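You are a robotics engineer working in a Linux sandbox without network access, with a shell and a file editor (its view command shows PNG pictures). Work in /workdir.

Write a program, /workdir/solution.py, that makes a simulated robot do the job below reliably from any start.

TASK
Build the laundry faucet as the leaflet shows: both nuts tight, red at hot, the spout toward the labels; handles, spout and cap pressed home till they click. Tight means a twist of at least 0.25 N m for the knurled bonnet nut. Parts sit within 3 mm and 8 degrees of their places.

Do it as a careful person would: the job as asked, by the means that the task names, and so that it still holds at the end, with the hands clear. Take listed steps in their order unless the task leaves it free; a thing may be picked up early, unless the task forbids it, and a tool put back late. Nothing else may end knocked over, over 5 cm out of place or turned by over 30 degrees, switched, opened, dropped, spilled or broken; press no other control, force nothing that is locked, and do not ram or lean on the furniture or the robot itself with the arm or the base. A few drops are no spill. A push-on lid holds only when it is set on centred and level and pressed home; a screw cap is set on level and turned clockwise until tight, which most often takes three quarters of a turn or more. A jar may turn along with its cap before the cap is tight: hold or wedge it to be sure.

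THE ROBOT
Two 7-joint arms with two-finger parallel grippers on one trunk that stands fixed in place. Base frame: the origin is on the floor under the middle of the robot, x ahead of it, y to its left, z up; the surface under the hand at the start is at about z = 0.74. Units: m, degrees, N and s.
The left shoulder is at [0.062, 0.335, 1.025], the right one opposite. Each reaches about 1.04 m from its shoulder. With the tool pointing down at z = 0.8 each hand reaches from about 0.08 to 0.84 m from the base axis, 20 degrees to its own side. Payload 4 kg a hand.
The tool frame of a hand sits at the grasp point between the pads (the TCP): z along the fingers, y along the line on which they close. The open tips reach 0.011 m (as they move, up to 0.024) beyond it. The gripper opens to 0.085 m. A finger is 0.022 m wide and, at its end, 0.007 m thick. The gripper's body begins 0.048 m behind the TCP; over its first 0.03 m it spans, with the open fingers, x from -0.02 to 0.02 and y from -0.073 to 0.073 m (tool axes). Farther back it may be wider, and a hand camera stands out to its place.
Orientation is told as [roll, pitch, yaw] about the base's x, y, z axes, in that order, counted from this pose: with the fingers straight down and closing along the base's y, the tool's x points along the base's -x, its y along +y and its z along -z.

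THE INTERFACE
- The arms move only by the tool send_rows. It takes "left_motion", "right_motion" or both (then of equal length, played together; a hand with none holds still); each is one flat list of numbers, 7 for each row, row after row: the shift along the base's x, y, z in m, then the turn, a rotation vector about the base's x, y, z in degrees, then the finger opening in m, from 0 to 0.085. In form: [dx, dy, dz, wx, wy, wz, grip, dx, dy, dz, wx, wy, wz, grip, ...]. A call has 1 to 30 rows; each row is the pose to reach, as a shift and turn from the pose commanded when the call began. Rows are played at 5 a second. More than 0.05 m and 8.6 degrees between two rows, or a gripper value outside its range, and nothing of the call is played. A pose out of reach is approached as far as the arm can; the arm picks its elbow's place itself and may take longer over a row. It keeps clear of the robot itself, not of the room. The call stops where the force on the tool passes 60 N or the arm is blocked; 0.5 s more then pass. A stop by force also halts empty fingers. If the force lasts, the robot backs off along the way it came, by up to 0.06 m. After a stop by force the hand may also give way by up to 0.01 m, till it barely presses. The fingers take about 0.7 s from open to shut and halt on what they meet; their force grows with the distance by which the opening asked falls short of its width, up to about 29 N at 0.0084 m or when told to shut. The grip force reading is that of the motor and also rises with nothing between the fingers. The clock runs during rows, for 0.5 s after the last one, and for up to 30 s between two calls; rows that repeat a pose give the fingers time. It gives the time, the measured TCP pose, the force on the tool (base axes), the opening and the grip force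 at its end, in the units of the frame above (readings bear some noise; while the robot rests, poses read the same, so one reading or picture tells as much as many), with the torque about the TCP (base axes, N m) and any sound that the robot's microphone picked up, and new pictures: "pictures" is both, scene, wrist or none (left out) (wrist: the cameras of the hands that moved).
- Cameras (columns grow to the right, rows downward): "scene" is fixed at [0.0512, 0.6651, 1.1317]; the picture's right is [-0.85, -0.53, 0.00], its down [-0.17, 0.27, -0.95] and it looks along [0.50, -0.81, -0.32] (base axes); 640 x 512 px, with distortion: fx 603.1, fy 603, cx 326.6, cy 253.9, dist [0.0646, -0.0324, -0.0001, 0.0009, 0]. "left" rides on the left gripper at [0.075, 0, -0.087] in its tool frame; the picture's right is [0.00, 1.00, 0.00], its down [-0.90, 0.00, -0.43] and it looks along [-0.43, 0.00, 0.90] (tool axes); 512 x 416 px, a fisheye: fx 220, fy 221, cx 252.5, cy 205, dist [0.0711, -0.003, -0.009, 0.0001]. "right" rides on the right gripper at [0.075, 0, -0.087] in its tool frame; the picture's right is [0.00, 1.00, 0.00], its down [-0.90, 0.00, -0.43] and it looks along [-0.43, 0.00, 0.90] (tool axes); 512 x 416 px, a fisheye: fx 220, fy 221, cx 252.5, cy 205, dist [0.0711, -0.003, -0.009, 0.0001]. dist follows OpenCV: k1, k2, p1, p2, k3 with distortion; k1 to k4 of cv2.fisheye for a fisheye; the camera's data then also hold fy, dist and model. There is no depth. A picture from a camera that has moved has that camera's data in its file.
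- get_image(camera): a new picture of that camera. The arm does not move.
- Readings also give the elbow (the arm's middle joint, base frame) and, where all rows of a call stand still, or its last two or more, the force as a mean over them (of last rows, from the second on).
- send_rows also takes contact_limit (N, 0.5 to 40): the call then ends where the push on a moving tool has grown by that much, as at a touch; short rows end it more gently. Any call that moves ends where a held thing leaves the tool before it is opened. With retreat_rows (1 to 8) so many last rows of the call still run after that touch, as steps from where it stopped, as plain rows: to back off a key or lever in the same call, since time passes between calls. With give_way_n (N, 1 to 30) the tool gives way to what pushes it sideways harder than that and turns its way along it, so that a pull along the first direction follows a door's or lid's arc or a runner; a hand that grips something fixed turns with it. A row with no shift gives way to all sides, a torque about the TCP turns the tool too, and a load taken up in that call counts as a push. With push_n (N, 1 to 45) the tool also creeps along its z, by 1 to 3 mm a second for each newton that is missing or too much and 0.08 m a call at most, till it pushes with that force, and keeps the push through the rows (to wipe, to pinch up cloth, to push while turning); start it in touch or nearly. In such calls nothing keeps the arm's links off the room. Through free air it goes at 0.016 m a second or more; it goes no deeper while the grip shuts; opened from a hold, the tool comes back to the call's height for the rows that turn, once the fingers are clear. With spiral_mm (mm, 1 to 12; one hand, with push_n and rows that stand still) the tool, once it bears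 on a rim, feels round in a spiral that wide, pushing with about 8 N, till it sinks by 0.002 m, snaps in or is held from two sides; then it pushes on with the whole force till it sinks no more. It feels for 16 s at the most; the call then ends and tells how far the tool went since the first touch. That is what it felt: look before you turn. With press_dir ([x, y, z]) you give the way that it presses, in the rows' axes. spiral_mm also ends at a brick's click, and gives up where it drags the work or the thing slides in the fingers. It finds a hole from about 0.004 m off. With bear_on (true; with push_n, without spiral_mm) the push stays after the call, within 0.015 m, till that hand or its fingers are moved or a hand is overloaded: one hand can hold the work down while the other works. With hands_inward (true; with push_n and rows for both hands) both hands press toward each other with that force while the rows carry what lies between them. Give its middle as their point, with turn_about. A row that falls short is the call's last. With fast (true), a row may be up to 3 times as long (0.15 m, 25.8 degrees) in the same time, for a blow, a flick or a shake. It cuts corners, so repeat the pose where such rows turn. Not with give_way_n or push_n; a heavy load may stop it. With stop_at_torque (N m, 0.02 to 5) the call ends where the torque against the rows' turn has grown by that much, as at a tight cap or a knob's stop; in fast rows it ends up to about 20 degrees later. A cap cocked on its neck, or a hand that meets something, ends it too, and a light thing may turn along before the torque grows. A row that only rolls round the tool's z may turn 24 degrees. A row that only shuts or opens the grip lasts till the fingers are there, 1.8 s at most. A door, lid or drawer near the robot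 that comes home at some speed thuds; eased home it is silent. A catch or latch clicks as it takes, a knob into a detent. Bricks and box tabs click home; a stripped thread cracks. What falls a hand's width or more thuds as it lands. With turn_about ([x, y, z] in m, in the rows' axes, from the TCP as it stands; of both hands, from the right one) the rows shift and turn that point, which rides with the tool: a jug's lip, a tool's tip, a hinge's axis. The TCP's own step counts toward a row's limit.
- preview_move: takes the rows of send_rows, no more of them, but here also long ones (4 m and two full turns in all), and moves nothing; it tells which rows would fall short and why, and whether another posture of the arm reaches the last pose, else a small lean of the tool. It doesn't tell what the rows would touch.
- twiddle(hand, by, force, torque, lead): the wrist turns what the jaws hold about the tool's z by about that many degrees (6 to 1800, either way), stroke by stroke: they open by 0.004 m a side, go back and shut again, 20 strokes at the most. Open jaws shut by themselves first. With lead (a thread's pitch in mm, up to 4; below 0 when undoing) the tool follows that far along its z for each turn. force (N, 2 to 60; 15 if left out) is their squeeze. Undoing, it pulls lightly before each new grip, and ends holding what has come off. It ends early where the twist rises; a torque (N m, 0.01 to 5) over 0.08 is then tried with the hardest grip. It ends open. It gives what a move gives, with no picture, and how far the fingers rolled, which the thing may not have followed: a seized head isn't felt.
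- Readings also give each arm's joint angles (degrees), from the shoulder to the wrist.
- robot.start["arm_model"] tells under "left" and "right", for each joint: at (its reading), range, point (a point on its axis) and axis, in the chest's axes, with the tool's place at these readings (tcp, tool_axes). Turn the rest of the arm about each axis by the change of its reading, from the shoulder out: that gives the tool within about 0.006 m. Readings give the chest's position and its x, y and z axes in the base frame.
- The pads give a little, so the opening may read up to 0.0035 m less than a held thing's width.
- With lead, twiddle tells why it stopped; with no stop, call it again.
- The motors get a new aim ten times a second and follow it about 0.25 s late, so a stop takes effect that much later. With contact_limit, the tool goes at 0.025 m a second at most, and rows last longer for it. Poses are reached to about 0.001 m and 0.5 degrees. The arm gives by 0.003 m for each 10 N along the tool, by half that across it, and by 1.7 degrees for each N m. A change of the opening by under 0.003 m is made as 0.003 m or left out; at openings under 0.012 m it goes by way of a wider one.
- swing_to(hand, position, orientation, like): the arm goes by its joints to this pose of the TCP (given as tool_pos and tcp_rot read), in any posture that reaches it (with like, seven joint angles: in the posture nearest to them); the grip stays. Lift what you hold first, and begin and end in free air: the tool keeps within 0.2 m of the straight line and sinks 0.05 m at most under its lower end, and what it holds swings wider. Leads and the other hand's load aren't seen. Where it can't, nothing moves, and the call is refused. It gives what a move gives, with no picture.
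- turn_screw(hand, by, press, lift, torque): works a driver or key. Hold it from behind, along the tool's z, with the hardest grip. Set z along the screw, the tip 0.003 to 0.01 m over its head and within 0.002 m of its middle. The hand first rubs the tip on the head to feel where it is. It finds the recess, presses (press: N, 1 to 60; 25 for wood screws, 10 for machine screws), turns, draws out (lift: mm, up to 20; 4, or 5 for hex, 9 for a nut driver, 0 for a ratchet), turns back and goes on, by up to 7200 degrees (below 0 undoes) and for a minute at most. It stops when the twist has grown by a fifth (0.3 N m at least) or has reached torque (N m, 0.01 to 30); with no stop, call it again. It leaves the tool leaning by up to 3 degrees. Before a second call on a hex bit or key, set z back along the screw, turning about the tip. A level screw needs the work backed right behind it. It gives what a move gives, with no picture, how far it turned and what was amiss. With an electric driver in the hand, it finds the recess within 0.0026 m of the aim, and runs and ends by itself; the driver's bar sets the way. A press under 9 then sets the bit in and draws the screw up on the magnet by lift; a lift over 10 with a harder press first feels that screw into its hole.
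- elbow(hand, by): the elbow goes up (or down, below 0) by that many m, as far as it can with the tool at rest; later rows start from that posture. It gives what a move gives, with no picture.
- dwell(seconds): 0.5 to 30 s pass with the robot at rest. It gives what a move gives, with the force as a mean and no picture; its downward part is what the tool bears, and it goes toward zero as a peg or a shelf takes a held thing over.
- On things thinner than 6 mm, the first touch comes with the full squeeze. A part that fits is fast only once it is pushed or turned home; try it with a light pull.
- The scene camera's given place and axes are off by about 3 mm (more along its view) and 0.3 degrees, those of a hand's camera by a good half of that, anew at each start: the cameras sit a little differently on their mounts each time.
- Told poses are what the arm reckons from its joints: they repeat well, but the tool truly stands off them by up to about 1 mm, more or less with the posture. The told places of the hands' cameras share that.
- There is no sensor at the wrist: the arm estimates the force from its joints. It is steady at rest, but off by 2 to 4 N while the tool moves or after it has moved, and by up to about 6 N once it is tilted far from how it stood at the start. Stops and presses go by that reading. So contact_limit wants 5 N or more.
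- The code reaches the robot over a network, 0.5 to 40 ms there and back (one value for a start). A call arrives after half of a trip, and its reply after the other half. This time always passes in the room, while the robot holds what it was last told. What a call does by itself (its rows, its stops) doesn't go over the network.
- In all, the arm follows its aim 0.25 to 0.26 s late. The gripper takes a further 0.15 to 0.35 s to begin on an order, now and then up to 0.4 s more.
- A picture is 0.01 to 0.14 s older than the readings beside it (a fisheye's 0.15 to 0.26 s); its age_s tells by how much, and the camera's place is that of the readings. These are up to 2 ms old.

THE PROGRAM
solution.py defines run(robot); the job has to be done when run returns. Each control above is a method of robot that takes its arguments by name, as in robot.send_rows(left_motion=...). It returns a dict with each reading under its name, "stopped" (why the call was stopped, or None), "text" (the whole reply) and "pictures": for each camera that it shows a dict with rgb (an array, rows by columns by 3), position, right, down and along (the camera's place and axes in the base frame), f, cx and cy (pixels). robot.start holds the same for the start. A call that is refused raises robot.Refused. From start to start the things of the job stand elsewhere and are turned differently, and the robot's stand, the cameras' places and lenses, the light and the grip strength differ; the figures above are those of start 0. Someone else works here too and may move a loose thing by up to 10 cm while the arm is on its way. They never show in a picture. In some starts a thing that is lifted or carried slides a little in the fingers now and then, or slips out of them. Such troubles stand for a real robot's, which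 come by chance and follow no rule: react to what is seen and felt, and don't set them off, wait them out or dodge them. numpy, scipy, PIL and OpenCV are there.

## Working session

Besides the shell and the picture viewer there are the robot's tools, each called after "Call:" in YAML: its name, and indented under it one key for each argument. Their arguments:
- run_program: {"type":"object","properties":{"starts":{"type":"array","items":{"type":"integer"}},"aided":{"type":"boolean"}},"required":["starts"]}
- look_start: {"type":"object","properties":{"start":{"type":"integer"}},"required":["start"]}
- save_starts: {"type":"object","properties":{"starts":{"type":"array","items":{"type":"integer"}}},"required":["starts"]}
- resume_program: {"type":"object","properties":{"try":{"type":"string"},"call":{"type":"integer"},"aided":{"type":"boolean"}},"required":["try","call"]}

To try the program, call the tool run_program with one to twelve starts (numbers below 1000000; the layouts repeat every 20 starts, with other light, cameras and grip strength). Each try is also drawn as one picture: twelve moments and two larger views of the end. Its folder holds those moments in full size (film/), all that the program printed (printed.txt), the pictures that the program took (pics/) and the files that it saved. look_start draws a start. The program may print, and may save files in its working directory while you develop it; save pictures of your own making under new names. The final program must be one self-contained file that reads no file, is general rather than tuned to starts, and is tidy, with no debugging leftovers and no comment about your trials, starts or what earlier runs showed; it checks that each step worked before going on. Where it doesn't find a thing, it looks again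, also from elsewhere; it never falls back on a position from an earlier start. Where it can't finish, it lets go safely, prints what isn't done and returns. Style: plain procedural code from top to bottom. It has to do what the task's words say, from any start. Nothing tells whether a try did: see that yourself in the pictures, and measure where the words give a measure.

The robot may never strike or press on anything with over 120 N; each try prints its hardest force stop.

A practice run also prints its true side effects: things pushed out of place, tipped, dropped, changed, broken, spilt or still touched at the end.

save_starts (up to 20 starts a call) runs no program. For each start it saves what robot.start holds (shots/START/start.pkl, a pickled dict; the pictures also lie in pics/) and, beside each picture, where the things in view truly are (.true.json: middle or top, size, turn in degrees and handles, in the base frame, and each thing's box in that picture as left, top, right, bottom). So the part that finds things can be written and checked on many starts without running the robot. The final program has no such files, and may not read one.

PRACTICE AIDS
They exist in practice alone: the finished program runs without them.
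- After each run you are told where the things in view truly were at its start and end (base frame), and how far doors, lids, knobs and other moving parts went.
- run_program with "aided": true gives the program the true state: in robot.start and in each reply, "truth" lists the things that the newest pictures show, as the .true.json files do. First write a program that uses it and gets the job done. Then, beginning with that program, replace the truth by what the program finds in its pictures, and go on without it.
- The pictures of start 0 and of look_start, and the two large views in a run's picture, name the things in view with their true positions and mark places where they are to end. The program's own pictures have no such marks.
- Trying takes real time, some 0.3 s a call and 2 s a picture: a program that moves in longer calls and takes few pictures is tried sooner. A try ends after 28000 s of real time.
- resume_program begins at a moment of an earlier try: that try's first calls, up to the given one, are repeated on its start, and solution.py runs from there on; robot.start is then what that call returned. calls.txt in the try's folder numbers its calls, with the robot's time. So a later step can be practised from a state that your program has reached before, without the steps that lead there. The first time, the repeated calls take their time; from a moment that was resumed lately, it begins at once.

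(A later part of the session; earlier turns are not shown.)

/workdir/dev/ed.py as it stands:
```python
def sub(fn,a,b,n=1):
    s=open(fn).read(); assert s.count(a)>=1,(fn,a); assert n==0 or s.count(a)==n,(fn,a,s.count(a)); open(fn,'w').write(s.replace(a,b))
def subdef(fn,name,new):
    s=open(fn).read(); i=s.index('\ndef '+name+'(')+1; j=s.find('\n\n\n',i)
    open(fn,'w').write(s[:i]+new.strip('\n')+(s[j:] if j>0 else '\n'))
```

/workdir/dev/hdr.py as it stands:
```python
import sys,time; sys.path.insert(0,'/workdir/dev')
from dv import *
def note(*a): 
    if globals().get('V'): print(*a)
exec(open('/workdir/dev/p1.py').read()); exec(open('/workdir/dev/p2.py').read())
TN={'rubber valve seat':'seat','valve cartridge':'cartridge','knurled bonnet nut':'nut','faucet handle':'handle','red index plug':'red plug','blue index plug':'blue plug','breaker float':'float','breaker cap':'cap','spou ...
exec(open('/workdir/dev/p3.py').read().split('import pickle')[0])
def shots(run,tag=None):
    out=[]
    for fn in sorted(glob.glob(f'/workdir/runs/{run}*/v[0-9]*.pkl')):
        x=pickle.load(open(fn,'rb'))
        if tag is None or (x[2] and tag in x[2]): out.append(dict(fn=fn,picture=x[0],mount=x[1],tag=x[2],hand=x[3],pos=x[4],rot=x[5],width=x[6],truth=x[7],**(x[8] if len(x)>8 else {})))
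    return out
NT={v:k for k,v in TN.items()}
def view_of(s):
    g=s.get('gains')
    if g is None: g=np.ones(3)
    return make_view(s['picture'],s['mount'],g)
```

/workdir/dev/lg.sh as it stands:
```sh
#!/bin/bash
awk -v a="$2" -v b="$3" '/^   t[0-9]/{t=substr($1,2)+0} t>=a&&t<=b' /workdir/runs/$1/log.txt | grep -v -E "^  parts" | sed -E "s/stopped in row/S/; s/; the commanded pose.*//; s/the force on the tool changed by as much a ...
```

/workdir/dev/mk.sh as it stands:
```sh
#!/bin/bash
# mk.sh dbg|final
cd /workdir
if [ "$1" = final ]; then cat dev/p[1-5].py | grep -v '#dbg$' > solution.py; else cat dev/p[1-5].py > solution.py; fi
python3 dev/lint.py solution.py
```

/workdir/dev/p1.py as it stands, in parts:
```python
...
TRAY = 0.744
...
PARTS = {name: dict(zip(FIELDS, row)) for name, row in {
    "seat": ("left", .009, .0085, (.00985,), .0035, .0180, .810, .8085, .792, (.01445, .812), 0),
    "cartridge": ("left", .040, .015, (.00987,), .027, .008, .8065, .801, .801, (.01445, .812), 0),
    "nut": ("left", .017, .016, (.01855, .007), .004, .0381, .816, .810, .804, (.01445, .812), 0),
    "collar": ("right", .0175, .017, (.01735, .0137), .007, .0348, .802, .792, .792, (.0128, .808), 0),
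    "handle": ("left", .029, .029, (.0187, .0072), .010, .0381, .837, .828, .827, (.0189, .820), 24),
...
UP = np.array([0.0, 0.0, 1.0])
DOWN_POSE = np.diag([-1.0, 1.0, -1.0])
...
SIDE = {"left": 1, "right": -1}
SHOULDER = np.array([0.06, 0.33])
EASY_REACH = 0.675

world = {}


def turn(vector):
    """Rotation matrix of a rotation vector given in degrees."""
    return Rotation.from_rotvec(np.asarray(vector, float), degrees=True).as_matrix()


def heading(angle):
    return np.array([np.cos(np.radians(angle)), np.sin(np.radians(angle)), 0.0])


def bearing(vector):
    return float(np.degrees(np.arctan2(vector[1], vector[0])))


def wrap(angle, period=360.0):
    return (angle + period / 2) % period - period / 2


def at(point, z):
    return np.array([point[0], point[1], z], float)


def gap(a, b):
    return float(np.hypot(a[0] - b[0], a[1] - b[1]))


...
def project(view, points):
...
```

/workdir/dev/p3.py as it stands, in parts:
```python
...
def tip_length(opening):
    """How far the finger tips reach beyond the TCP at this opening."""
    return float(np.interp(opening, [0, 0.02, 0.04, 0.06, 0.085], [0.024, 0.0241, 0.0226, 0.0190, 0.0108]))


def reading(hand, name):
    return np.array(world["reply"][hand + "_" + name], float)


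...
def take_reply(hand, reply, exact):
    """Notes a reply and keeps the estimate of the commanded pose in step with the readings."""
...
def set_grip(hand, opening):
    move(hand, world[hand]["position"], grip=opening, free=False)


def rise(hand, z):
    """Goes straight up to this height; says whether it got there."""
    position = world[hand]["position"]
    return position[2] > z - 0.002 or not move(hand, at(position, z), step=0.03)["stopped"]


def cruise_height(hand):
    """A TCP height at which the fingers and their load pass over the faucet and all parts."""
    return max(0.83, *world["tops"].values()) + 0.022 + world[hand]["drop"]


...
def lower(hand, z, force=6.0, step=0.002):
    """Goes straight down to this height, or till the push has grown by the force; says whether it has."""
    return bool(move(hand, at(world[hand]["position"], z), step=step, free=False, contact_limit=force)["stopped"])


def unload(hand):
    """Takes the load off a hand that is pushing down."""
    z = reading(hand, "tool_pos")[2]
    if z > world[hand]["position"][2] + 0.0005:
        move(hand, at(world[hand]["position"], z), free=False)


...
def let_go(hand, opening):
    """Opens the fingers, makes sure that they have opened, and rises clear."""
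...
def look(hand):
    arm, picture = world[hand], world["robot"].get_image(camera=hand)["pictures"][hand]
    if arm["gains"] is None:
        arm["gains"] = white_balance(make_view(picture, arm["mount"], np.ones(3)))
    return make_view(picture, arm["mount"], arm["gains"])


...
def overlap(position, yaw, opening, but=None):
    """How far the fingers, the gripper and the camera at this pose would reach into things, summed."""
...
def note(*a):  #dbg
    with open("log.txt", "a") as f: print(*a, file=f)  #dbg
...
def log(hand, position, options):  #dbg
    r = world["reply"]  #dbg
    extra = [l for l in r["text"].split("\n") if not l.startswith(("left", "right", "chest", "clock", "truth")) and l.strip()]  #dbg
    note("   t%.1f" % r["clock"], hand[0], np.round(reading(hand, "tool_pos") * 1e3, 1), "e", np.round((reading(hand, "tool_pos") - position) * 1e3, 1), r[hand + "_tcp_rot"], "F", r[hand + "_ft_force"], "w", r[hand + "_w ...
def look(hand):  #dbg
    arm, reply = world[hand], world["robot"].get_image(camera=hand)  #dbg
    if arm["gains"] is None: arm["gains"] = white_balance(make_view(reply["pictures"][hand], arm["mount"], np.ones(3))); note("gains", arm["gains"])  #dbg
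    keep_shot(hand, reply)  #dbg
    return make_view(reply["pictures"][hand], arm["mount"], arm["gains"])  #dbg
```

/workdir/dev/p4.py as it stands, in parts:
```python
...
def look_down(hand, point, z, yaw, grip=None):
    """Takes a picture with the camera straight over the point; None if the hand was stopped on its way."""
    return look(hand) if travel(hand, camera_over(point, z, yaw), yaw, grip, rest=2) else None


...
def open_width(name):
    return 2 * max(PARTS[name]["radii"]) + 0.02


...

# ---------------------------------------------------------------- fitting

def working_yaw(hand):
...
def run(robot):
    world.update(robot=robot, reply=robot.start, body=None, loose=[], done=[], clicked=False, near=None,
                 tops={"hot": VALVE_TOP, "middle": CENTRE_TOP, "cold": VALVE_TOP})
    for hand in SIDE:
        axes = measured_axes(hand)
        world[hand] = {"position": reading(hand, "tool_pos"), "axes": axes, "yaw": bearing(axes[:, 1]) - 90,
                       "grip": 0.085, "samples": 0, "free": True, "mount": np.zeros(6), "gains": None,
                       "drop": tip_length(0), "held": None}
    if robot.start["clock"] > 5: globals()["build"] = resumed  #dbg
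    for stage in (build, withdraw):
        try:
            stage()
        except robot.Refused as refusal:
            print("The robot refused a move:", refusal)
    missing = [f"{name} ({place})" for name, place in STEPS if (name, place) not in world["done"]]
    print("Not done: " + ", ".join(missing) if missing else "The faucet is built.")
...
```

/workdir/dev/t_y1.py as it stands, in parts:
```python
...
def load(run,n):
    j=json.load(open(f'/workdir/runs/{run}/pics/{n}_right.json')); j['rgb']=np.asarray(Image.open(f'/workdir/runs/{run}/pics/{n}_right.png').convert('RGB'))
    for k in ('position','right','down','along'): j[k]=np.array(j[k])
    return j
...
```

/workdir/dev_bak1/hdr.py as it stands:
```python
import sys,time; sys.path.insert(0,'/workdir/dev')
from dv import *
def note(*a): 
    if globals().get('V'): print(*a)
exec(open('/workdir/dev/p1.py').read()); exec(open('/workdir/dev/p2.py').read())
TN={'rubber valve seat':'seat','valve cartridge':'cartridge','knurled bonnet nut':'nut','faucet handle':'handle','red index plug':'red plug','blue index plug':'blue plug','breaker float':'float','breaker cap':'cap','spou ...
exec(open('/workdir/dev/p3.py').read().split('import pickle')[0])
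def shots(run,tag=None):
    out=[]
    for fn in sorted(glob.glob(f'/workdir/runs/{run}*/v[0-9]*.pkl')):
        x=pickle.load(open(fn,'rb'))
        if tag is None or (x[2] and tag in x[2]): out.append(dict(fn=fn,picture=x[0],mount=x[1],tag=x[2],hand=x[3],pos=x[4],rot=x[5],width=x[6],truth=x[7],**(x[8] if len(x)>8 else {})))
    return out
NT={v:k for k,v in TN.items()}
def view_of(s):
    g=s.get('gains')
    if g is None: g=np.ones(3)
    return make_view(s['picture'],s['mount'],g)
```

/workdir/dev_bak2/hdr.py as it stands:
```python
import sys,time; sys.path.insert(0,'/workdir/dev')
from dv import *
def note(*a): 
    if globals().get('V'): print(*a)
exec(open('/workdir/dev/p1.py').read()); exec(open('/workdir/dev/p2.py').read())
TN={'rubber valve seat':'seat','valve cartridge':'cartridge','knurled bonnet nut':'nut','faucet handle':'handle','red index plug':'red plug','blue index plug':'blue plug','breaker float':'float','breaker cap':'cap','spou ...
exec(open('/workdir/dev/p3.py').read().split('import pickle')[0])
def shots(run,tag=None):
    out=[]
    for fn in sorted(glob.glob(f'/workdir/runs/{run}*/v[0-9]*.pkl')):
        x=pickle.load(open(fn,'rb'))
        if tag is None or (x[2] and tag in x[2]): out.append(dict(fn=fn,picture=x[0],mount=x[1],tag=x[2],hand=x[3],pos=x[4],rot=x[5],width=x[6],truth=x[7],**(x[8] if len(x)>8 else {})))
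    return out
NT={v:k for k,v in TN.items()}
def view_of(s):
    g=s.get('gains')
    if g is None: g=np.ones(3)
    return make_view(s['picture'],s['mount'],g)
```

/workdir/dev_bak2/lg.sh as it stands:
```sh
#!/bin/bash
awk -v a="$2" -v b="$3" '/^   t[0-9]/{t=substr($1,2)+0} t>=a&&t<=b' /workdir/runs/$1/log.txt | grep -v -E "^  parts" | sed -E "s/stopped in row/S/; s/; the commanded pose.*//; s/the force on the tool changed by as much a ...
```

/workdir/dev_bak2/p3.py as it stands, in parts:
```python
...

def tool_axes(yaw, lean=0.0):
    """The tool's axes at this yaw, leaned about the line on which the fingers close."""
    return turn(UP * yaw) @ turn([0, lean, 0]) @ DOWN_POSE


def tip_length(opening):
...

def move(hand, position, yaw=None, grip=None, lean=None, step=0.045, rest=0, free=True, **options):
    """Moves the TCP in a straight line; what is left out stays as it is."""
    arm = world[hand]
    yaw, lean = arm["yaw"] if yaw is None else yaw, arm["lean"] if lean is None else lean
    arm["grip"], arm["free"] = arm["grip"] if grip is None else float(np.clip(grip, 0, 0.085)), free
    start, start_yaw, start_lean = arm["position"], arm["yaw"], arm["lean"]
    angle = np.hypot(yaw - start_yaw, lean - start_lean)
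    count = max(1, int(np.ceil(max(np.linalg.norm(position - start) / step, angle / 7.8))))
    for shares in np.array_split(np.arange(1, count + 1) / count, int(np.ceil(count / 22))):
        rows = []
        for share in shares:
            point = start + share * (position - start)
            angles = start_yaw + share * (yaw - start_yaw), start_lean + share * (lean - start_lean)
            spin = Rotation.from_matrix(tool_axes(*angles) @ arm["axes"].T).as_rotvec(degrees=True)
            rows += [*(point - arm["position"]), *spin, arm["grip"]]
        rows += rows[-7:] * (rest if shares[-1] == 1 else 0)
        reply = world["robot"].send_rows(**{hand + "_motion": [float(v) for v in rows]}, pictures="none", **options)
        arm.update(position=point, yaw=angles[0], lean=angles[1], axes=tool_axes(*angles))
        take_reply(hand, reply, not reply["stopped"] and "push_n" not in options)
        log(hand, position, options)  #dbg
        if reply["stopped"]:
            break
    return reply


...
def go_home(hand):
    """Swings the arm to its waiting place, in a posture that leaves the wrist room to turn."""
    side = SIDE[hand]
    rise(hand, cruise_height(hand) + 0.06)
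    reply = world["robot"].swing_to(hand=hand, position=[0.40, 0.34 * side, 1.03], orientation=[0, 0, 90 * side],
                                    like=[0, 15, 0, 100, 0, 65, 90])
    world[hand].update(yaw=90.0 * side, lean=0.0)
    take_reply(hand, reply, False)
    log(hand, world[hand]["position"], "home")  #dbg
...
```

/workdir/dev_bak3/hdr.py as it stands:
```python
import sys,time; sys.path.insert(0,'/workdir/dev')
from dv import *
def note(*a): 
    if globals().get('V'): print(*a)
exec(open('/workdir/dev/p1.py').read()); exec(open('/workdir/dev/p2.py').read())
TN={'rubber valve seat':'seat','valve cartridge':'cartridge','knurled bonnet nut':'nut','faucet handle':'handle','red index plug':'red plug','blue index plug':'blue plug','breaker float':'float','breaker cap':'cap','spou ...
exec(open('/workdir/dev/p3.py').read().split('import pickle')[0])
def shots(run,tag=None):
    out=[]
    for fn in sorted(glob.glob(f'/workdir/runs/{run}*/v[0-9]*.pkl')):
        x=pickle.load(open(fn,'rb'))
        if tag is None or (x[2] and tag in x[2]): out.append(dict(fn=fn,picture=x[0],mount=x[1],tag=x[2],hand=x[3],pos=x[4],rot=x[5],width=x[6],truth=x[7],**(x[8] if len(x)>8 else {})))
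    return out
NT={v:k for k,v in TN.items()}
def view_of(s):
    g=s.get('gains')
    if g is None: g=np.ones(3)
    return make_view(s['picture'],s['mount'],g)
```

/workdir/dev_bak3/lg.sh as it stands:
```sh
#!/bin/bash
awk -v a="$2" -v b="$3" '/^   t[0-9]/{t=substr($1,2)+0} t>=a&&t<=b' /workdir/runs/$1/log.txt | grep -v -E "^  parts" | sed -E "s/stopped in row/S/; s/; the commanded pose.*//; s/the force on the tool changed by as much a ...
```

```bash
cd /workdir && dev/lg.sh 017_start174 548 600 | head -50; python3 - <<'E'
exec(open('/workdir/dev/hdr.py').read())
for s in shots('017_start174'):
    if s['tag'] and 'handle' in s['tag']:
        print(s['fn'][-7:-4],s['tag'],np.round(s['pos'],3),[(t['centre'],t['size'],t['yaw'],t['tilt'],t['foot_top_z']) for t in s['truth'] if 'handle' in t['name']])
E
```

```text
 t548.7 l [639.3 358.2 859.8] e [ 0. -0.4 -0.2] [0.0, -0.3, 89.7] F [1.3, 3.1, 1.3] w 0.056 0.1 
 shot 65 handle close
 measure handle [0.6414 0.2844 0.773 ] d [2.2 0.8] dr 0.37 share 0.72 True
 t549.5 l [639.2 358.7 887.2] e [-0.1 0.2 0.2] [-0.2, 0.2, 90.2] F [-0.7, 2.9, 2.6] w 0.056 0.0 
 t550.5 l [641. 284.9 887.1] e [-0.4 0.5 0.1] [-0.1, 0.0, 90.2] F [-0.7, 3.8, 2.3] w 0.056 0.0 
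 t552.0 l [641.7 284.2 800. ] e [ 0.3 -0.2 -0.5] [0.0, 0.1, 90.1] F [1.3, 3.7, 3.2] w 0.056 0.0 
 shot 66 handle hover
 hover handle [-0.2 -0.5] 18.62 0.81
 t553.7 l [641.2 283.9 777. ] e [-0.3 -0.5 0.3] [-0.1, 0.1, 90.1] F [-0.4, 2.7, 0.7] w 0.056 0.1 {CL: 8} 
 t555.5 l [641.2 283.9 777. ] e [-0.3 -0.5 0.3] [0.0, 0.1, 90.1] F [-0.2, 3.0, 0.5] w 0.038 39.5 
 shot 67 handle lifted
 t557.1 l [641.5 283.9 896.7] e [ 0. -0.5 1. ] [-0.1, 0.1, 90.1] F [-0.6, 1.6, 1.5] w 0.0 27.5 heard: thud S 4 the held thing left the tool
 t558.3 l [641.5 283.9 896.6] e [ 0. 0. -0.1] [-0.1, 0.1, 90.1] F [-0.7, 1.6, 1.5] w 0.058 0.0 
STEP handle hot 1
 t559.8 l [641. 359.3 989.8] e [-0.5 0.4 -0.2] [-0.1, 0.1, 90.1] F [0.0, 2.3, 2.8] w 0.058 0.1 
 shot 68 handle survey
 t561.2 l [634.6 273.6 887.1] e [ 0. -1. 0.1] [0.0, 0.0, 90.1] F [0.1, 2.1, 1.6] w 0.058 0.1 
 t562.5 l [635. 274.9 859.5] e [ 0.4 0.3 -0.5] [0.0, 0.1, 90.1] F [1.5, 0.7, 1.9] w 0.058 0.1 
 shot 69 handle close
 measure handle [0.6351 0.1996 0.773 ] d [0.6 0. ] dr 0.3 share 0.8 True
 t563.6 l [634. 274.6 886.3] e [-0.7 -0.1 -0.7] [0.1, -0.1, 89.7] F [0.4, 1.5, 2.6] w 0.058 0.1 
 t564.5 l [636. 199.9 887.5] e [0.9 0.3 0.5] [0.0, -0.3, 89.8] F [2.0, 3.3, 0.6] w 0.058 0.0 
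 t566.1 l [635.5 199.9 800.7] e [0.4 0.3 0.2] [0.1, -0.1, 89.8] F [2.0, 3.3, 2.8] w 0.058 0.0 
 shot 70 handle hover
 hover handle [-0. -0.8] 18.8 0.73
 t567.8 l [635.2 199.5 776.8] e [ 0. -0.2 0.1] [0.1, -0.1, 89.8] F [-0.5, 1.3, -0.1] w 0.058 0.2 {CL: 8} 
 t569.6 l [635.4 199.5 777.2] e [ 0.2 -0.2 0.5] [0.1, -0.1, 89.8] F [-1.0, 0.8, -0.1] w 0.038 39.2 
 shot 71 handle lifted
 t570.9 l [634.9 200. 896.2] e [-0.3 0.3 0.5] [0.1, -0.1, 89.8] F [0.2, 1.6, 1.8] w 0.038 39.7 
 t573.0 l [515.4 6.8 895.6] e [-0.3 -0.2 -0.1] [0.1, 0.1, 103.9] F [-0.4, 1.8, 1.5] w 0.038 39.3 
 shot 72 handle aim
 body [ 0.523 -0.0156 103.7238] True 0.76
 mark [0.16 0.79] 0.37 0.9
 t574.1 l [535.8 -63.9 895.7] e [ 0.6 0.4 -0. ] [0.0, -0.1, 103.9] F [1.3, 3.0, 2.1] w 0.038 39.2 
 t575.0 l [535.4 -63.9 894.1] e [ 0.2 0.4 -0.1] [0.1, 0.0, 103.9] F [0.3, 3.3, 3.7] w 0.038 39.7 
 shot 73 handle above
 above 0.39 [ 0.5352 -0.0641 0.82 ] 
 t579.0 l [534.6 -65.1 861.2] e [-0.6 -0.9 7.5] [0.1, 0.0, 103.9] F [-0.6, 2.3, 3.4] w 0.038 39.5 {CL: 6.0} S 17 TOUCH
 FOOT handle 0.828 True
 t581.8 l [534.6 -65.2 859.9] e [-0.6 -1. 18.7] [0.0, 0.2, 103.9] F [-3.7, 2.4, 3.1] w 0.038 39.2 {CL: 24} heard: snap S 11 TOUCH
 t583.8 l [534.6 -65.2 859.9] e [-0.6 -1. 0. ] [0.0, 0.2, 103.9] F [0.8, 1.9, 1.3] w 0.058 0.0 
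 t584.5 l [535.3 -64.4 886.5] e [ 0.1 -0.2 -0.5] [0.0, 0.2, 103.9] F [-0.7, 2.0, 2.6] w 0.0576 0.0 
 t585.2 l [535.2 -63.9 902. ] e [-0.1 0.3 0. ] [0.0, 0.2, 103.9] F [0.7, 2.6, 1.8] w 0.058 0.1 
 t586.5 l [516.7 7.4 901.8] e [-0.5 -0.5 -0.2] [0.0, 0.1, 103.8] F [-0.3, 2.2, 1.7] w 0.058 0.0 
 shot 74 handle check
 body [ 0.5224 -0.0161 103.5232] True 0.68
 check handle [0.9 0.6] 0.27 0.73 True
STEP handle cold 0
 t589.3 l [522. 358.8 989.3] e [-0.4 -0.1 -0.7] [0.2, 0.1, 89.9] F [1.0, 2.7, 1.6] w 0.058 0.0 
 shot 75 handle survey
064 handle survey [0.52 0.36 0.99] [([0.641, 0.285, 0.758], [0.038, 0.038, 0.029], -94.0, 0, [0.744, 0.773]), ([0.635, 0.2, 0.758], [0.038, 0.038, 0.029], -94.0, 0, [0.744, 0.773])]
065 handle close [0.64 0.36 0.86] [([0.641, 0.285, 0.758], [0.038, 0.038, 0.029], -94.0, 0, [0.744, 0.773]), ([0.635, 0.2, 0.758], [0.038, 0.038, 0.029], -94.0, 0, [0.744, 0.773])]
066 handle hover [0.64 0.28 0.8 ] [([0.641, 0.285, 0.758], [0.038, 0.038, 0.029], -94.0, 0, [0.744, 0.773]), ([0.635, 0.2, 0.758], [0.038, 0.038, 0.029], -94.0, 0, [0.744, 0.773])]
067 handle lifted [0.64 0.28 0.78] [([0.641, 0.285, 0.759], [0.038, 0.038, 0.029], -94.0, 0, [0.744, 0.773]), ([0.635, 0.2, 0.758], [0.038, 0.038, 0.029], -94.0, 0, [0.744, 0.773])]
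068 handle survey [0.64 0.36 0.99] [([0.743, 0.254, 0.759], [0.038, 0.038, 0.029], -98.0, 90, [0.738, 0.78]), ([0.635, 0.2, 0.758], [0.038, 0.038, 0.029], -94.0, 0, [0.744, 0.773])]
069 handle close [0.64 0.28 0.86] [([0.743, 0.254, 0.759], [0.038, 0.038, 0.029], -98.0, 90, [0.738, 0.78]), ([0.635, 0.2, 0.758], [0.038, 0.038, 0.029], -94.0, 0, [0.744, 0.773])]
070 handle hover [0.64 0.2  0.8 ] [([0.743, 0.254, 0.759], [0.038, 0.038, 0.029], -98.0, 90, [0.738, 0.78]), ([0.635, 0.2, 0.758], [0.038, 0.038, 0.029], -94.0, 0, [0.744, 0.773])]
071 handle lifted [0.64 0.2  0.78] [([0.743, 0.254, 0.759], [0.038, 0.038, 0.029], -98.0, 90, [0.738, 0.78]), ([0.635, 0.2, 0.759], [0.038, 0.038, 0.029], -94.0, 0, [0.744, 0.773])]
072 handle aim [0.52 0.01 0.9 ] [([0.743, 0.254, 0.759], [0.038, 0.038, 0.029], -98.0, 90, [0.738, 0.78]), ([0.515, 0.007, 0.877], [0.038, 0.038, 0.029], -80.0, 0, [0.862, 0.891])]
073 handle above [ 0.54 -0.06  0.89] [([0.743, 0.254, 0.759], [0.038, 0.038, 0.029], -98.0, 90, [0.738, 0.78]), ([0.535, -0.064, 0.876], [0.038, 0.038, 0.029], -80.0, 0, [0.861, 0.89])]
074 handle check [0.52 0.01 0.9 ] [([0.743, 0.254, 0.759], [0.038, 0.038, 0.029], -98.0, 90, [0.738, 0.78]), ([0.534, -0.065, 0.842], [0.038, 0.038, 0.029], -80.0, 0, [0.827, 0.856])]
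075 handle survey [0.52 0.36 0.99] [([0.743, 0.254, 0.759], [0.038, 0.038, 0.029], -98.0, 90, [0.738, 0.78]), ([0.534, -0.065, 0.842], [0.038, 0.038, 0.029], -80.0, 0, [0.827, 0.856])]
076 handle survey [0.52 0.14 0.99] [([0.743, 0.254, 0.759], [0.038, 0.038, 0.029], -98.0, 90, [0.738, 0.78]), ([0.534, -0.065, 0.842], [0.038, 0.038, 0.029], -80.0, 0, [0.827, 0.856])]
077 handle survey [0.62 0.46 0.99] [([0.743, 0.254, 0.759], [0.038, 0.038, 0.029], -98.0, 90, [0.738, 0.78]), ([0.534, -0.065, 0.842], [0.038, 0.038, 0.029], -80.0, 0, [0.827, 0.856])]
078 handle survey [0.42 0.42 0.99] [([0.743, 0.254, 0.759], [0.038, 0.038, 0.029], -98.0, 90, [0.738, 0.78]), ([0.534, -0.065, 0.842], [0.038, 0.038, 0.029], -80.0, 0, [0.827, 0.856])]
079 handle survey [0.38 0.21 0.99] [([0.743, 0.254, 0.759], [0.038, 0.038, 0.029], -98.0, 90, [0.738, 0.78]), ([0.534, -0.065, 0.842], [0.038, 0.038, 0.029], -80.0, 0, [0.827, 0.856])]
080 handle survey [0.64 0.26 0.99] [([0.743, 0.254, 0.759], [0.038, 0.038, 0.029], -98.0, 90, [0.738, 0.78]), ([0.534, -0.065, 0.842], [0.038, 0.038, 0.029], -80.0, 0, [0.827, 0.856])]
081 handle survey [0.42 0.01 0.99] [([0.743, 0.254, 0.759], [0.038, 0.038, 0.029], -98.0, 90, [0.738, 0.78]), ([0.534, -0.065, 0.842], [0.038, 0.038, 0.029], -80.0, 0, [0.827, 0.856])]
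082 handle survey [ 0.52 -0.08  0.99] [([0.743, 0.254, 0.759], [0.038, 0.038, 0.029], -98.0, 90, [0.738, 0.78]), ([0.534, -0.065, 0.842], [0.038, 0.038, 0.029], -80.0, 0, [0.827, 0.856])]
083 handle survey [0.45 0.3  0.99] [([0.743, 0.254, 0.759], [0.038, 0.038, 0.029], -98.0, 90, [0.738, 0.78]), ([0.534, -0.065, 0.842], [0.038, 0.038, 0.029], -80.0, 0, [0.827, 0.856])]
084 handle survey [0.45 0.08 0.99] [([0.743, 0.254, 0.759], [0.038, 0.038, 0.029], -98.0, 90, [0.738, 0.78]), ([0.534, -0.065, 0.842], [0.038, 0.038, 0.029], -80.0, 0, [0.827, 0.856])]
085 handle survey [0.55 0.4  0.99] [([0.743, 0.254, 0.759], [0.038, 0.038, 0.029], -98.0, 90, [0.738, 0.78]), ([0.534, -0.065, 0.842], [0.038, 0.038, 0.029], -80.0, 0, [0.827, 0.856])]
086 handle survey [0.35 0.36 0.99] [([0.743, 0.254, 0.759], [0.038, 0.038, 0.029], -98.0, 90, [0.738, 0.78]), ([0.534, -0.065, 0.842], [0.038, 0.038, 0.029], -80.0, 0, [0.827, 0.856])]
087 handle survey [0.31 0.15 0.99] [([0.743, 0.254, 0.759], [0.038, 0.038, 0.029], -98.0, 90, [0.738, 0.78]), ([0.534, -0.065, 0.842], [0.038, 0.038, 0.029], -80.0, 0, [0.827, 0.856])]
088 handle survey [0.57 0.2  0.99] [([0.743, 0.254, 0.759], [0.038, 0.038, 0.029], -98.0, 90, [0.738, 0.78]), ([0.534, -0.065, 0.842], [0.038, 0.038, 0.029], -80.0, 0, [0.827, 0.856])]
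089 handle survey [ 0.35 -0.05  0.99] [([0.743, 0.254, 0.759], [0.038, 0.038, 0.029], -98.0, 90, [0.738, 0.78]), ([0.534, -0.065, 0.842], [0.038, 0.038, 0.029], -80.0, 0, [0.827, 0.856])]
090 handle survey [ 0.45 -0.14  0.99] [([0.743, 0.254, 0.759], [0.038, 0.038, 0.029], -98.0, 90, [0.738, 0.78]), ([0.534, -0.065, 0.842], [0.038, 0.038, 0.029], -80.0, 0, [0.827, 0.856])]
```

```bash
cd /workdir && python3 - <<'E'
exec(open('/workdir/dev/hdr.py').read())
from PIL import Image
S={int(s['fn'][-7:-4]):s for s in shots('017_start174')}
ims=[]
for n in (68,69,70,80,88,77):
    s=S[n]; v=view_of(s); u,w=project(v,np.array([0.743,0.254,0.759])); im=np.asarray(s['picture']['rgb']).copy()
    if n in(68,): ims.append(im); continue
    u,w=int(u),int(w); im=cv2.copyMakeBorder(im,64,64,64,64,0)[w+64-52:w+64+52,u:u+128]
    ims.append(cv2.resize(im,(512,416),interpolation=cv2.INTER_CUBIC))
Image.fromarray(np.vstack([np.hstack(ims[i:i+3]) for i in range(0,6,3)])).save('/workdir/dev/o.png')
print([t for t in S[68]['truth'] if 'handle' in t['name'] or 'tray' in t['name']])
E
```

```text
[{'name': 'faucet handle', 'centre': [0.743, 0.254, 0.759], 'size': [0.038, 0.038, 0.029], 'yaw': -98.0, 'tilt': 90, 'foot_top_z': [0.738, 0.78]}, {'name': 'faucet handle', 'centre': [0.635, 0.2, 0.758], 'size': [0.038, 0.038, 0.029], 'yaw': -94.0, 'tilt': 0, 'foot_top_z': [0.744, 0.773]}, {'name': 'teal valve tray', 'centre': [0.535, 0.257, 0.746], 'size': [0.25, 0.31, 0.012], 'yaw': -94.0, 'tilt': 0, 'foot_top_z': [0.74, 0.752]}]
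```

View /workdir/dev/o.png

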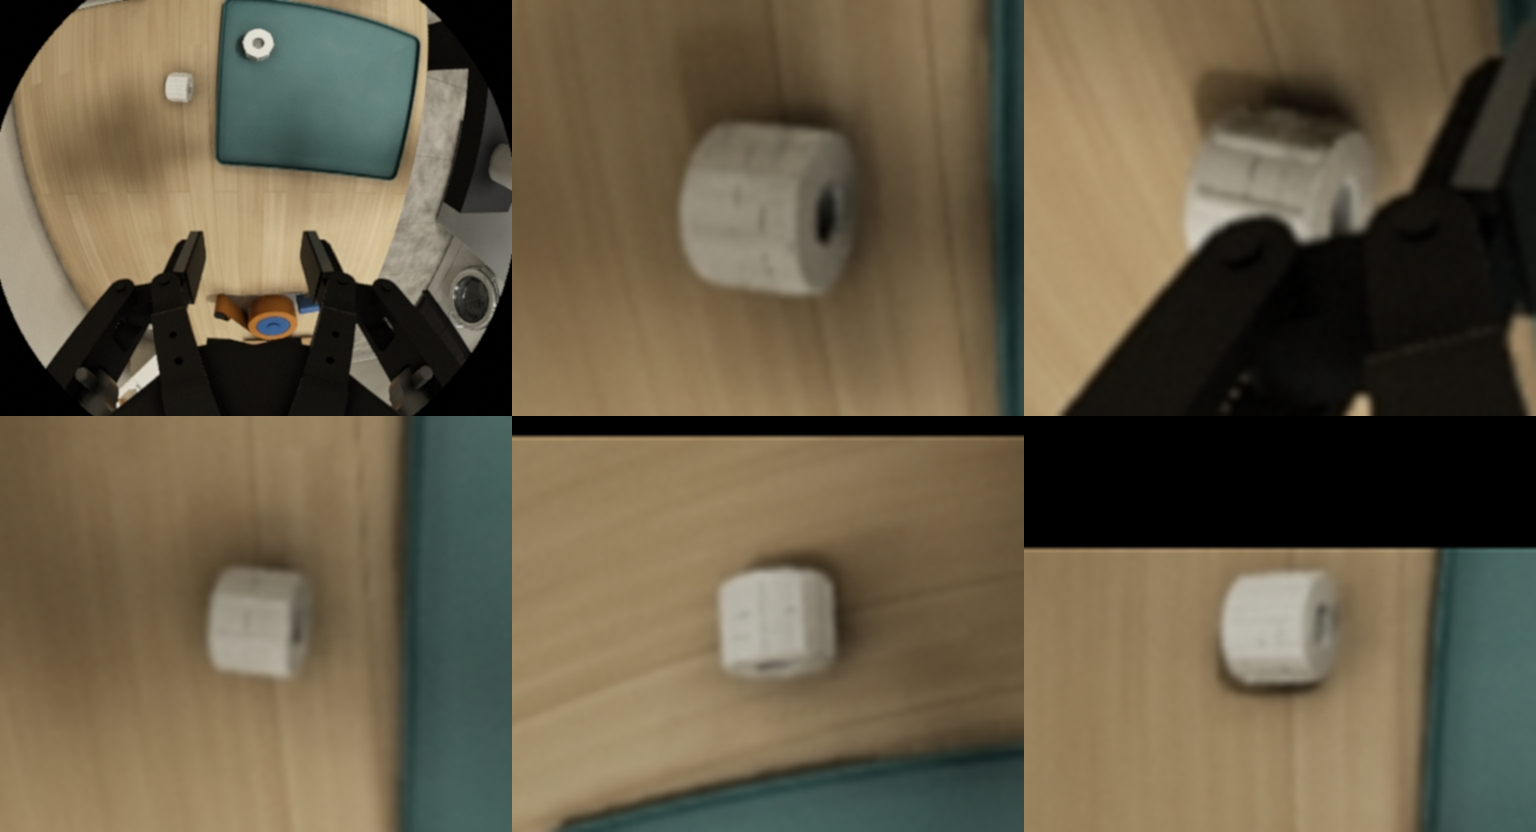

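```bash
cd /workdir && sed -n 1,75p dev/p3.py && grep -n "def overlap" -A10 dev/p3.py && grep -n "def go_home" -A10 dev/p3.py && python3 - <<'E'
import glob,json,re
for i in range(20):
    f=glob.glob(f'/workdir/shots/{i}/pics/*scene.true.json')+glob.glob(f'/workdir/shots/{i}/*scene.true.json')
    T={}
    for g in glob.glob(f'/workdir/shots/{i}/**/*.true.json',recursive=True):
        J=json.load(open(g)); J=J if isinstance(J,list) else J.get('things',J)
        for t in J:
            T[(t['name'],tuple(t.get('centre',t.get('middle',[0,0]))[:2]))]=1
    print(i,' '.join(f"{n[:12]}({c[0]:.2f},{c[1]:.2f})" for n,c in sorted(T) if c[1]>0.05 and c[0]<1 and c[1]<0.8))
E
```

```text
# ---------------------------------------------------------------- moving the arms

def tool_axes(yaw):
    """The axes of the tool, pointing straight down, at this yaw."""
    return turn(UP * yaw) @ DOWN_POSE


def tip_length(opening):
    """How far the finger tips reach beyond the TCP at this opening."""
    return float(np.interp(opening, [0, 0.02, 0.04, 0.06, 0.085], [0.024, 0.0241, 0.0226, 0.0190, 0.0108]))


def reading(hand, name):
    return np.array(world["reply"][hand + "_" + name], float)


def measured_axes(hand):
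    return Rotation.from_euler("xyz", reading(hand, "tcp_rot"), degrees=True).as_matrix() @ DOWN_POSE


def take_reply(hand, reply, exact):
    """Notes a reply and keeps the estimate of the commanded pose in step with the readings."""
    world["reply"], arm = reply, world[hand]
    position, axes = reading(hand, "tool_pos"), measured_axes(hand)
    heard = reply["text"].partition("heard:")[2].split("\n")[0]
    world["clicked"] = world["clicked"] or "snap" in heard or "click" in heard
    if "on the row's line" in reply["text"]:
        arm["position"] = at(arm["position"], position[2])
    elif not exact or arm["free"] and np.linalg.norm(position - arm["position"]) > 0.003:
        arm["samples"] = 0
        arm["yaw"] += wrap(bearing(axes[:, 1]) - 90 - arm["yaw"])
        arm["position"], arm["axes"] = position, axes
    elif arm["free"]:
        arm["samples"] = min(arm["samples"] + 1, 8)
        error = Rotation.from_matrix(axes @ arm["axes"].T).as_rotvec(degrees=True)
        arm["position"] = arm["position"] + (position - arm["position"]) / arm["samples"]
        arm["axes"] = turn(error / arm["samples"]) @ arm["axes"]
    return reply


def move(hand, position, yaw=None, grip=None, step=0.045, rest=0, free=True, **options):
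    """Moves the TCP in a straight line; a yaw or an opening that is left out stays as it is."""
    arm = world[hand]
    start, start_yaw = arm["position"], arm["yaw"]
    swing = 0.0 if yaw is None else yaw - start_yaw
    arm["grip"], arm["free"] = arm["grip"] if grip is None else float(np.clip(grip, 0, 0.085)), free
    count = max(1, int(np.ceil(max(np.linalg.norm(position - start) / step, abs(swing) / 7.8))))
    for shares in np.array_split(np.arange(1, count + 1) / count, int(np.ceil(count / 22))):
        rows = []
        for share in shares:
            point, angle = start + share * (position - start), start_yaw + share * swing
            spin = Rotation.from_matrix(tool_axes(angle) @ arm["axes"].T).as_rotvec(degrees=True)
            rows += [*(point - arm["position"]), *spin, arm["grip"]]
        rows += rows[-7:] * (rest if shares[-1] == 1 else 0)
        reply = world["robot"].send_rows(**{hand + "_motion": [float(v) for v in rows]}, pictures="none", **options)
        arm.update(position=point, yaw=angle, axes=tool_axes(angle))
        take_reply(hand, reply, not reply["stopped"] and "push_n" not in options)
        log(hand, position, options)  #dbg
        if reply["stopped"]:
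            break
    return reply


def set_grip(hand, opening):
    move(hand, world[hand]["position"], grip=opening, free=False)


def rise(hand, z):
    """Goes straight up to this height; says whether it got there."""
    position = world[hand]["position"]
    return position[2] > z - 0.002 or not move(hand, at(position, z), step=0.03)["stopped"]


146:def overlap(position, yaw, opening, but=None):
147-    """How far the fingers, the gripper and the camera at this pose would reach into things, summed."""
148-    half, tip = opening / 2, tip_length(opening)
149-    fingers = ((half, tip), (half + 0.008, tip), (half + 0.018, -0.005), (half + 0.028, -0.03), (0.073, -0.048))
150-    outline = [(x, side * y, z) for side in (-1, 1) for x in (-0.011, 0, 0.011) for y, z in fingers]
151-    outline += [(x, y, -0.055) for x in (0.03, 0.055, 0.08, 0.105) for y in (-0.025, 0, 0.025)]
152-    points = position + np.array(outline) @ tool_axes(yaw).T
153-    return float(np.maximum(room_heights(points, but) + 0.002 - points[:, 2], 0).sum())
154-
155-
156-def go_home(hand):
156:def go_home(hand):
157-    """Swings the arm to its waiting place, in a posture that leaves the wrist room to turn."""
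158-    side = SIDE[hand]
159-    rise(hand, cruise_height(hand) + 0.06)
160-    reply = world["robot"].swing_to(hand=hand, position=[0.40, 0.34 * side, 1.03], orientation=[0, 0, 90 * side],
161-                                    like=[0, 15, 0, 100, 0, 65, 90])
162-    world[hand]["yaw"] = 90.0 * side
163-    take_reply(hand, reply, False)
164-    log(hand, world[hand]["position"], "home")  #dbg
165-import pickle  #dbg
166-np.set_printoptions(suppress=True, linewidth=200)  #dbg
0 faucet handl(0.55,0.14) faucet handl(0.56,0.23) knurled bonn(0.48,0.15) knurled bonn(0.48,0.23) rubber valve(0.35,0.15) rubber valve(0.35,0.24) teal valve t(0.45,0.20) valve cartri(0.41,0.15) valve cartri(0.42,0.24)
1 faucet handl(0.56,0.13) faucet handl(0.56,0.21) knurled bonn(0.49,0.13) knurled bonn(0.49,0.22) rubber valve(0.35,0.13) rubber valve(0.36,0.22) valve cartri(0.42,0.13) valve cartri(0.42,0.22)
2 faucet handl(0.64,0.25) faucet handl(0.65,0.34) knurled bonn(0.57,0.26) knurled bonn(0.57,0.34) rubber valve(0.43,0.27) rubber valve(0.44,0.35) valve cartri(0.50,0.26) valve cartri(0.50,0.35)
3 faucet handl(0.66,0.22) faucet handl(0.67,0.31) knurled bonn(0.59,0.23) knurled bonn(0.59,0.31) rubber valve(0.46,0.24) rubber valve(0.46,0.32) teal valve t(0.56,0.28) valve cartri(0.52,0.23) valve cartri(0.53,0.32)
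4 faucet body(0.39,0.08) faucet handl(0.51,0.41) faucet handl(0.51,0.33) knurled bonn(0.43,0.41) knurled bonn(0.43,0.32) rubber valve(0.30,0.41) rubber valve(0.30,0.32) teal valve t(0.40,0.37) valve cartri(0.36,0.41) valve cartri(0.36,0.32)
5 faucet body(0.48,0.05) faucet handl(0.53,0.28) faucet handl(0.54,0.37) knurled bonn(0.46,0.29) knurled bonn(0.47,0.38) rubber valve(0.33,0.31) rubber valve(0.34,0.40) teal valve t(0.44,0.35) valve cartri(0.39,0.30) valve cartri(0.40,0.39)
6 faucet handl(0.60,0.23) faucet handl(0.61,0.32) knurled bonn(0.53,0.24) knurled bonn(0.54,0.33) rubber valve(0.39,0.26) rubber valve(0.41,0.35) valve cartri(0.46,0.25) valve cartri(0.47,0.34)
7 faucet handl(0.64,0.30) faucet handl(0.64,0.21) knurled bonn(0.57,0.29) knurled bonn(0.57,0.21) rubber valve(0.43,0.29) rubber valve(0.43,0.21) teal valve t(0.54,0.26) valve cartri(0.50,0.29) valve cartri(0.50,0.21)
8 faucet body(0.61,0.09) faucet handl(0.70,0.35) faucet handl(0.71,0.43) knurled bonn(0.63,0.35) knurled bonn(0.63,0.44) rubber valve(0.49,0.36) rubber valve(0.50,0.45) teal valve t(0.60,0.41) valve cartri(0.56,0.36) valve cartri(0.56,0.44)
9 faucet handl(0.60,0.33) faucet handl(0.60,0.24) knurled bonn(0.52,0.32) knurled bonn(0.53,0.24) rubber valve(0.39,0.32) rubber valve(0.39,0.23) teal valve t(0.49,0.29) valve cartri(0.45,0.32) valve cartri(0.46,0.23)
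10 faucet handl(0.53,0.26) faucet handl(0.54,0.17) knurled bonn(0.46,0.25) knurled bonn(0.46,0.17) rubber valve(0.33,0.25) rubber valve(0.33,0.16) teal valve t(0.43,0.22) valve cartri(0.39,0.25) valve cartri(0.40,0.17)
11 faucet handl(0.71,0.22) faucet handl(0.71,0.31) knurled bonn(0.64,0.22) knurled bonn(0.64,0.31) rubber valve(0.50,0.23) rubber valve(0.51,0.31) teal valve t(0.61,0.28) valve cartri(0.57,0.23) valve cartri(0.57,0.31)
12 faucet body(0.58,0.05) faucet handl(0.69,0.38) faucet handl(0.69,0.30) knurled bonn(0.61,0.38) knurled bonn(0.61,0.30) rubber valve(0.48,0.38) rubber valve(0.48,0.30) teal valve t(0.59,0.35) valve cartri(0.55,0.38) valve cartri(0.55,0.30)
13 faucet handl(0.68,0.22) faucet handl(0.68,0.31) knurled bonn(0.61,0.22) knurled bonn(0.61,0.31) rubber valve(0.47,0.23) rubber valve(0.48,0.31) valve cartri(0.54,0.22) valve cartri(0.54,0.31)
14 faucet handl(0.63,0.20) faucet handl(0.64,0.28) knurled bonn(0.56,0.20) knurled bonn(0.57,0.29) rubber valve(0.43,0.21) rubber valve(0.43,0.30) valve cartri(0.49,0.21) valve cartri(0.50,0.29)
15 faucet handl(0.65,0.21) faucet handl(0.66,0.12) knurled bonn(0.57,0.20) knurled bonn(0.58,0.11) rubber valve(0.44,0.18) rubber valve(0.45,0.10) valve cartri(0.51,0.19) valve cartri(0.51,0.11)
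16 faucet handl(0.67,0.21) faucet handl(0.67,0.30) knurled bonn(0.59,0.22) knurled bonn(0.60,0.30) rubber valve(0.46,0.23) rubber valve(0.47,0.32) teal valve t(0.57,0.27) valve cartri(0.52,0.23) valve cartri(0.53,0.31)
17 faucet handl(0.58,0.28) faucet handl(0.59,0.20) knurled bonn(0.51,0.28) knurled bonn(0.52,0.19) rubber valve(0.38,0.27) rubber valve(0.38,0.18) valve cartri(0.44,0.27) valve cartri(0.45,0.19)
18 faucet handl(0.70,0.18) faucet handl(0.71,0.27) knurled bonn(0.63,0.19) knurled bonn(0.63,0.27) rubber valve(0.49,0.20) rubber valve(0.50,0.28) valve cartri(0.56,0.19) valve cartri(0.57,0.28)
19 faucet handl(0.59,0.25) faucet handl(0.59,0.16) knurled bonn(0.52,0.25) knurled bonn(0.52,0.16) rubber valve(0.38,0.24) rubber valve(0.39,0.16) valve cartri(0.45,0.24) valve cartri(0.45,0.16)
```

```bash
cd /workdir && cat > /tmp/e4.py <<'E'
exec(open('/workdir/dev/ed.py').read())
P='/workdir/dev/p4.py'; P3='/workdir/dev/p3.py'
subdef(P3,'tool_axes','''
def tool_axes(yaw, lean=0.0):
    """The tool's axes at this yaw, leaned from straight down about the line on which the fingers close."""
    return turn(UP * yaw) @ turn([0, lean, 0]) @ DOWN_POSE
''')
subdef(P3,'move','''
def move(hand, position, yaw=None, grip=None, lean=None, step=0.045, rest=0, free=True, **options):
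    """Moves the TCP in a straight line; a yaw, an opening or a lean that is left out stays as it is."""
    arm = world[hand]
    start, stance = arm["position"], np.array([arm["yaw"], arm["lean"]])
    swing = [arm["yaw"] if yaw is None else yaw, arm["lean"] if lean is None else lean] - stance
    arm["grip"], arm["free"] = arm["grip"] if grip is None else float(np.clip(grip, 0, 0.085)), free
    count = max(1, int(np.ceil(max(np.linalg.norm(position - start) / step, np.linalg.norm(swing) / 7.8))))
    for shares in np.array_split(np.arange(1, count + 1) / count, int(np.ceil(count / 22))):
        rows = []
        for share in shares:
            point, angles = start + share * (position - start), stance + share * swing
            spin = Rotation.from_matrix(tool_axes(*angles) @ arm["axes"].T).as_rotvec(degrees=True)
            rows += [*(point - arm["position"]), *spin, arm["grip"]]
        rows += rows[-7:] * (rest if shares[-1] == 1 else 0)
        reply = world["robot"].send_rows(**{hand + "_motion": [float(v) for v in rows]}, pictures="none", **options)
        arm.update(position=point, yaw=angles[0], lean=angles[1], axes=tool_axes(*angles))
        take_reply(hand, reply, not reply["stopped"] and "push_n" not in options)
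        log(hand, position, options)  #dbg
        if reply["stopped"]:
            break
    return reply
''')
sub(P3,'''        arm["yaw"] += wrap(bearing(axes[:, 1]) - 90 - arm["yaw"])
''','''        arm["yaw"] += wrap(bearing(axes[:, 1]) - 90 - arm["yaw"])
        if arm["lean"]:
            arm["lean"] = float(np.degrees(np.arcsin(axes[2, 0])))
''')
sub(P3,'''def overlap(position, yaw, opening, but=None):''','''def overlap(position, yaw, opening, but=None, lean=0.0):''')
sub(P3,'''@ tool_axes(yaw).T
    return float(np.max''','''@ tool_axes(yaw, lean).T
    return float(np.max''')
sub(P3,'''    world[hand]["yaw"] = 90.0 * side
''','''    world[hand].update(yaw=90.0 * side, lean=0.0)
''')
sub(P,'''                       "grip": 0.085, "samples": 0, "free": True, "mount": np.zeros(6), "gains": None,
                       "drop": tip_length(0), "held": None}''','''                       "lean": 0.0, "grip": 0.085, "samples": 0, "free": True, "mount": np.zeros(6), "gains": None,
                       "drop": tip_length(0), "held": None}''')
sub(P,'''# ---------------------------------------------------------------- fitting
''','''# ---------------------------------------------------------------- standing up a part that has fallen

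def quarter_turn(name, grip_point, yaw, goal):
    """Takes the part with a leaning hand, leans it a right angle the other way and sets it down at the goal."""
    part, opening = PARTS[name], open_width(name) + 0.01
    hand, behind = part["hand"], tip_length(part["width"]) - 0.006
    take = grip_point - behind * tool_axes(yaw, TAKE_LEAN)[:, 2]
    leave = goal - behind * tool_axes(TURN_YAW * SIDE[hand], TAKE_LEAN + 90)[:, 2]
    high, done = cruise_height(hand), False
    rise(hand, high)
    move(hand, at(take, high), yaw, opening, TAKE_LEAN)
    move(hand, take + 0.045 * UP, step=0.025, rest=1)
    note("  joints", reading(hand, "joint angles"))  #dbg
    if gap(reading(hand, "tool_pos"), take) < 0.004 and not lower(hand, take[2], force=8, step=0.004):
        set_grip(hand, 0.0)
        if abs(reading(hand, "width") - part["width"]) < 0.004 and rise(hand, high):
            move(hand, at(leave, high), TURN_YAW * SIDE[hand], lean=TAKE_LEAN + 90)
            move(hand, leave + 0.02 * UP, step=0.025, rest=1)
            note("  joints", reading(hand, "joint angles"))  #dbg
            world["tag"] = name + " leaned"; look(hand)  #dbg
            lower(hand, leave[2] - 0.006)
            unload(hand)
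            done = abs(reading(hand, "width") - part["width"]) < 0.004
    let_go(hand, opening)
    move(hand, world[hand]["position"], lean=0.0)
    return done


# ---------------------------------------------------------------- fitting
''')
sub('/workdir/dev/p1.py','EASY_REACH = 0.675\n','EASY_REACH = 0.675\nTAKE_LEAN = -30.0\nTURN_YAW = 150.0\n')
E
python3 /tmp/e4.py; cat > dev/h2.py <<'E'
hand="left"
def tr(n): return [t for t in world["robot"].get_image(camera=hand)["truth"] if t["name"]==n]
def views(tag,p):
    for z,d,y in ((0.99,(0.05,0.04,0),90),(0.86,(0,0,0),90),(0.86,(0,0,0),150)):
        world["tag"]=tag; look_down(hand,p+d,z,y,0.058)
for name,tn,src,spot,last in (("nut","knurled bonnet nut",(0.572,0.341),(0.50,0.345),(0.45,0.35)),("handle","faucet handle",(0.647,0.336),(0.53,0.265),(0.50,0.261))):
    h=PARTS[name]["height"]; R=0.019; spot=at(spot,TRAY); fw=-heading(150)
    g=at(src,TRAY+0.0145)
    print(name,quarter_turn(name,g,150,spot+R*UP)); views(name+" lying",spot); print([(t["centre"],t["tilt"]) for t in tr(tn)])
    c=np.array(min(tr(tn),key=lambda t:gap(t["centre"],spot))["centre"])
    g=at(c,TRAY+R)+fw*(0.0145-h/2)
    print(name,quarter_turn(name,g,150,at(last,TRAY+0.0145))); views(name+" upside",at(last,TRAY)); print([(t["centre"],t["tilt"]) for t in tr(tn)])
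E
python3 dev/mkres.py 019 nut hot dev/h2.py && dev/mk.sh dbg
```

```text
019_start242 call 138 t 172.7
unused top: []
1160 lines; long: []
```

Call:
resume_program:
  try: "019_start242"
  call: 138
  aided: true

```text
start 242: the program ran to its end; ended at 278 s after 81 calls; force stops 0; side effects: none; picture: runs/025_start242/film.png
truly, at the start (base frame, m): faucet body middle [0.593, 0.004, 0.776], turned 88.0 degrees; rubber valve seat middle [0.44, 0.35, 0.748], turned -94.0 degrees; valve cartridge middle [0.504, 0.345, 0.764], turned -94.0 degrees; red index plug middle [0.462, -0.179, 0.752], turned -95.0 degrees; rubber valve seat middle [0.434, 0.265, 0.748], turned -94.0 degrees; valve cartridge middle [0.499, 0.261, 0.764], turned -94.0 degrees; blue index plug middle [0.457, -0.239, 0.752], turned -95.0 degrees; spout collar middle [0.665, -0.206, 0.753], turned -95.0 degrees; breaker float middle [0.595, -0.2, 0.755], turned -95.0 degrees; knurled bonnet nut middle [0.572, 0.341, 0.752], turned -94.0 degrees; faucet handle middle [0.647, 0.336, 0.758], turned -94.0 degrees; knurled bonnet nut middle [0.567, 0.256, 0.752], turned -94.0 degrees; faucet handle middle [0.642, 0.251, 0.758], turned -94.0 degrees; swing spout middle [0.583, -0.33, 0.786], turned -95.0 degrees; breaker cap middle [0.524, -0.21, 0.76], turned -95.0 degrees; teal spout tray middle [0.56, -0.258, 0.757], turned -95.0 degrees
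truly, at the end (base frame, m): faucet body middle [0.593, 0.004, 0.776], turned 88.0 degrees; valve cartridge middle [0.595, 0.055, 0.821], turned -99.0 degrees; red index plug middle [0.462, -0.179, 0.752], turned -95.0 degrees; valve cartridge middle [0.592, -0.047, 0.821], turned -96.0 degrees; blue index plug middle [0.457, -0.239, 0.752], turned -95.0 degrees; spout collar middle [0.665, -0.206, 0.753], turned -95.0 degrees; breaker float middle [0.595, -0.2, 0.755], turned -95.0 degrees; knurled bonnet nut middle [0.456, 0.352, 0.752], turned -128.0 degrees; faucet handle middle [0.647, 0.336, 0.758], turned -94.0 degrees; knurled bonnet nut middle [0.567, 0.256, 0.752], turned -94.0 degrees; faucet handle middle [0.642, 0.251, 0.758], turned -94.0 degrees; swing spout middle [0.583, -0.33, 0.786], turned -95.0 degrees; breaker cap middle [0.524, -0.21, 0.76], turned -95.0 degrees; teal valve tray middle [0.542, 0.308, 0.746], turned -94.0 degrees; teal spout tray middle [0.56, -0.258, 0.757], turned -95.0 degrees; hand towel middle [0.127, -0.632, 0.996], its own corners [[0.308, -0.622, 0.824], [-0.042, -0.627, 0.824], [-0.05, -0.653, 0.852], [0.293, -0.647, 0.852]], 7% lying open
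nut True
[([0.504, 0.339, 0.763], 90), ([0.567, 0.256, 0.752], 0)]
nut True
[([0.456, 0.352, 0.752], 180), ([0.567, 0.256, 0.752], 0)]
handle False
[([0.647, 0.336, 0.758], 0), ([0.642, 0.251, 0.758], 0)]
handle False
[([0.647, 0.336, 0.758], 0), ([0.642, 0.251, 0.758], 0)]
Not done: nut (hot), nut (cold), collar (middle), handle (hot), handle (cold), red plug (hot), blue plug (cold), spout (middle), float (middle), cap (middle)
```

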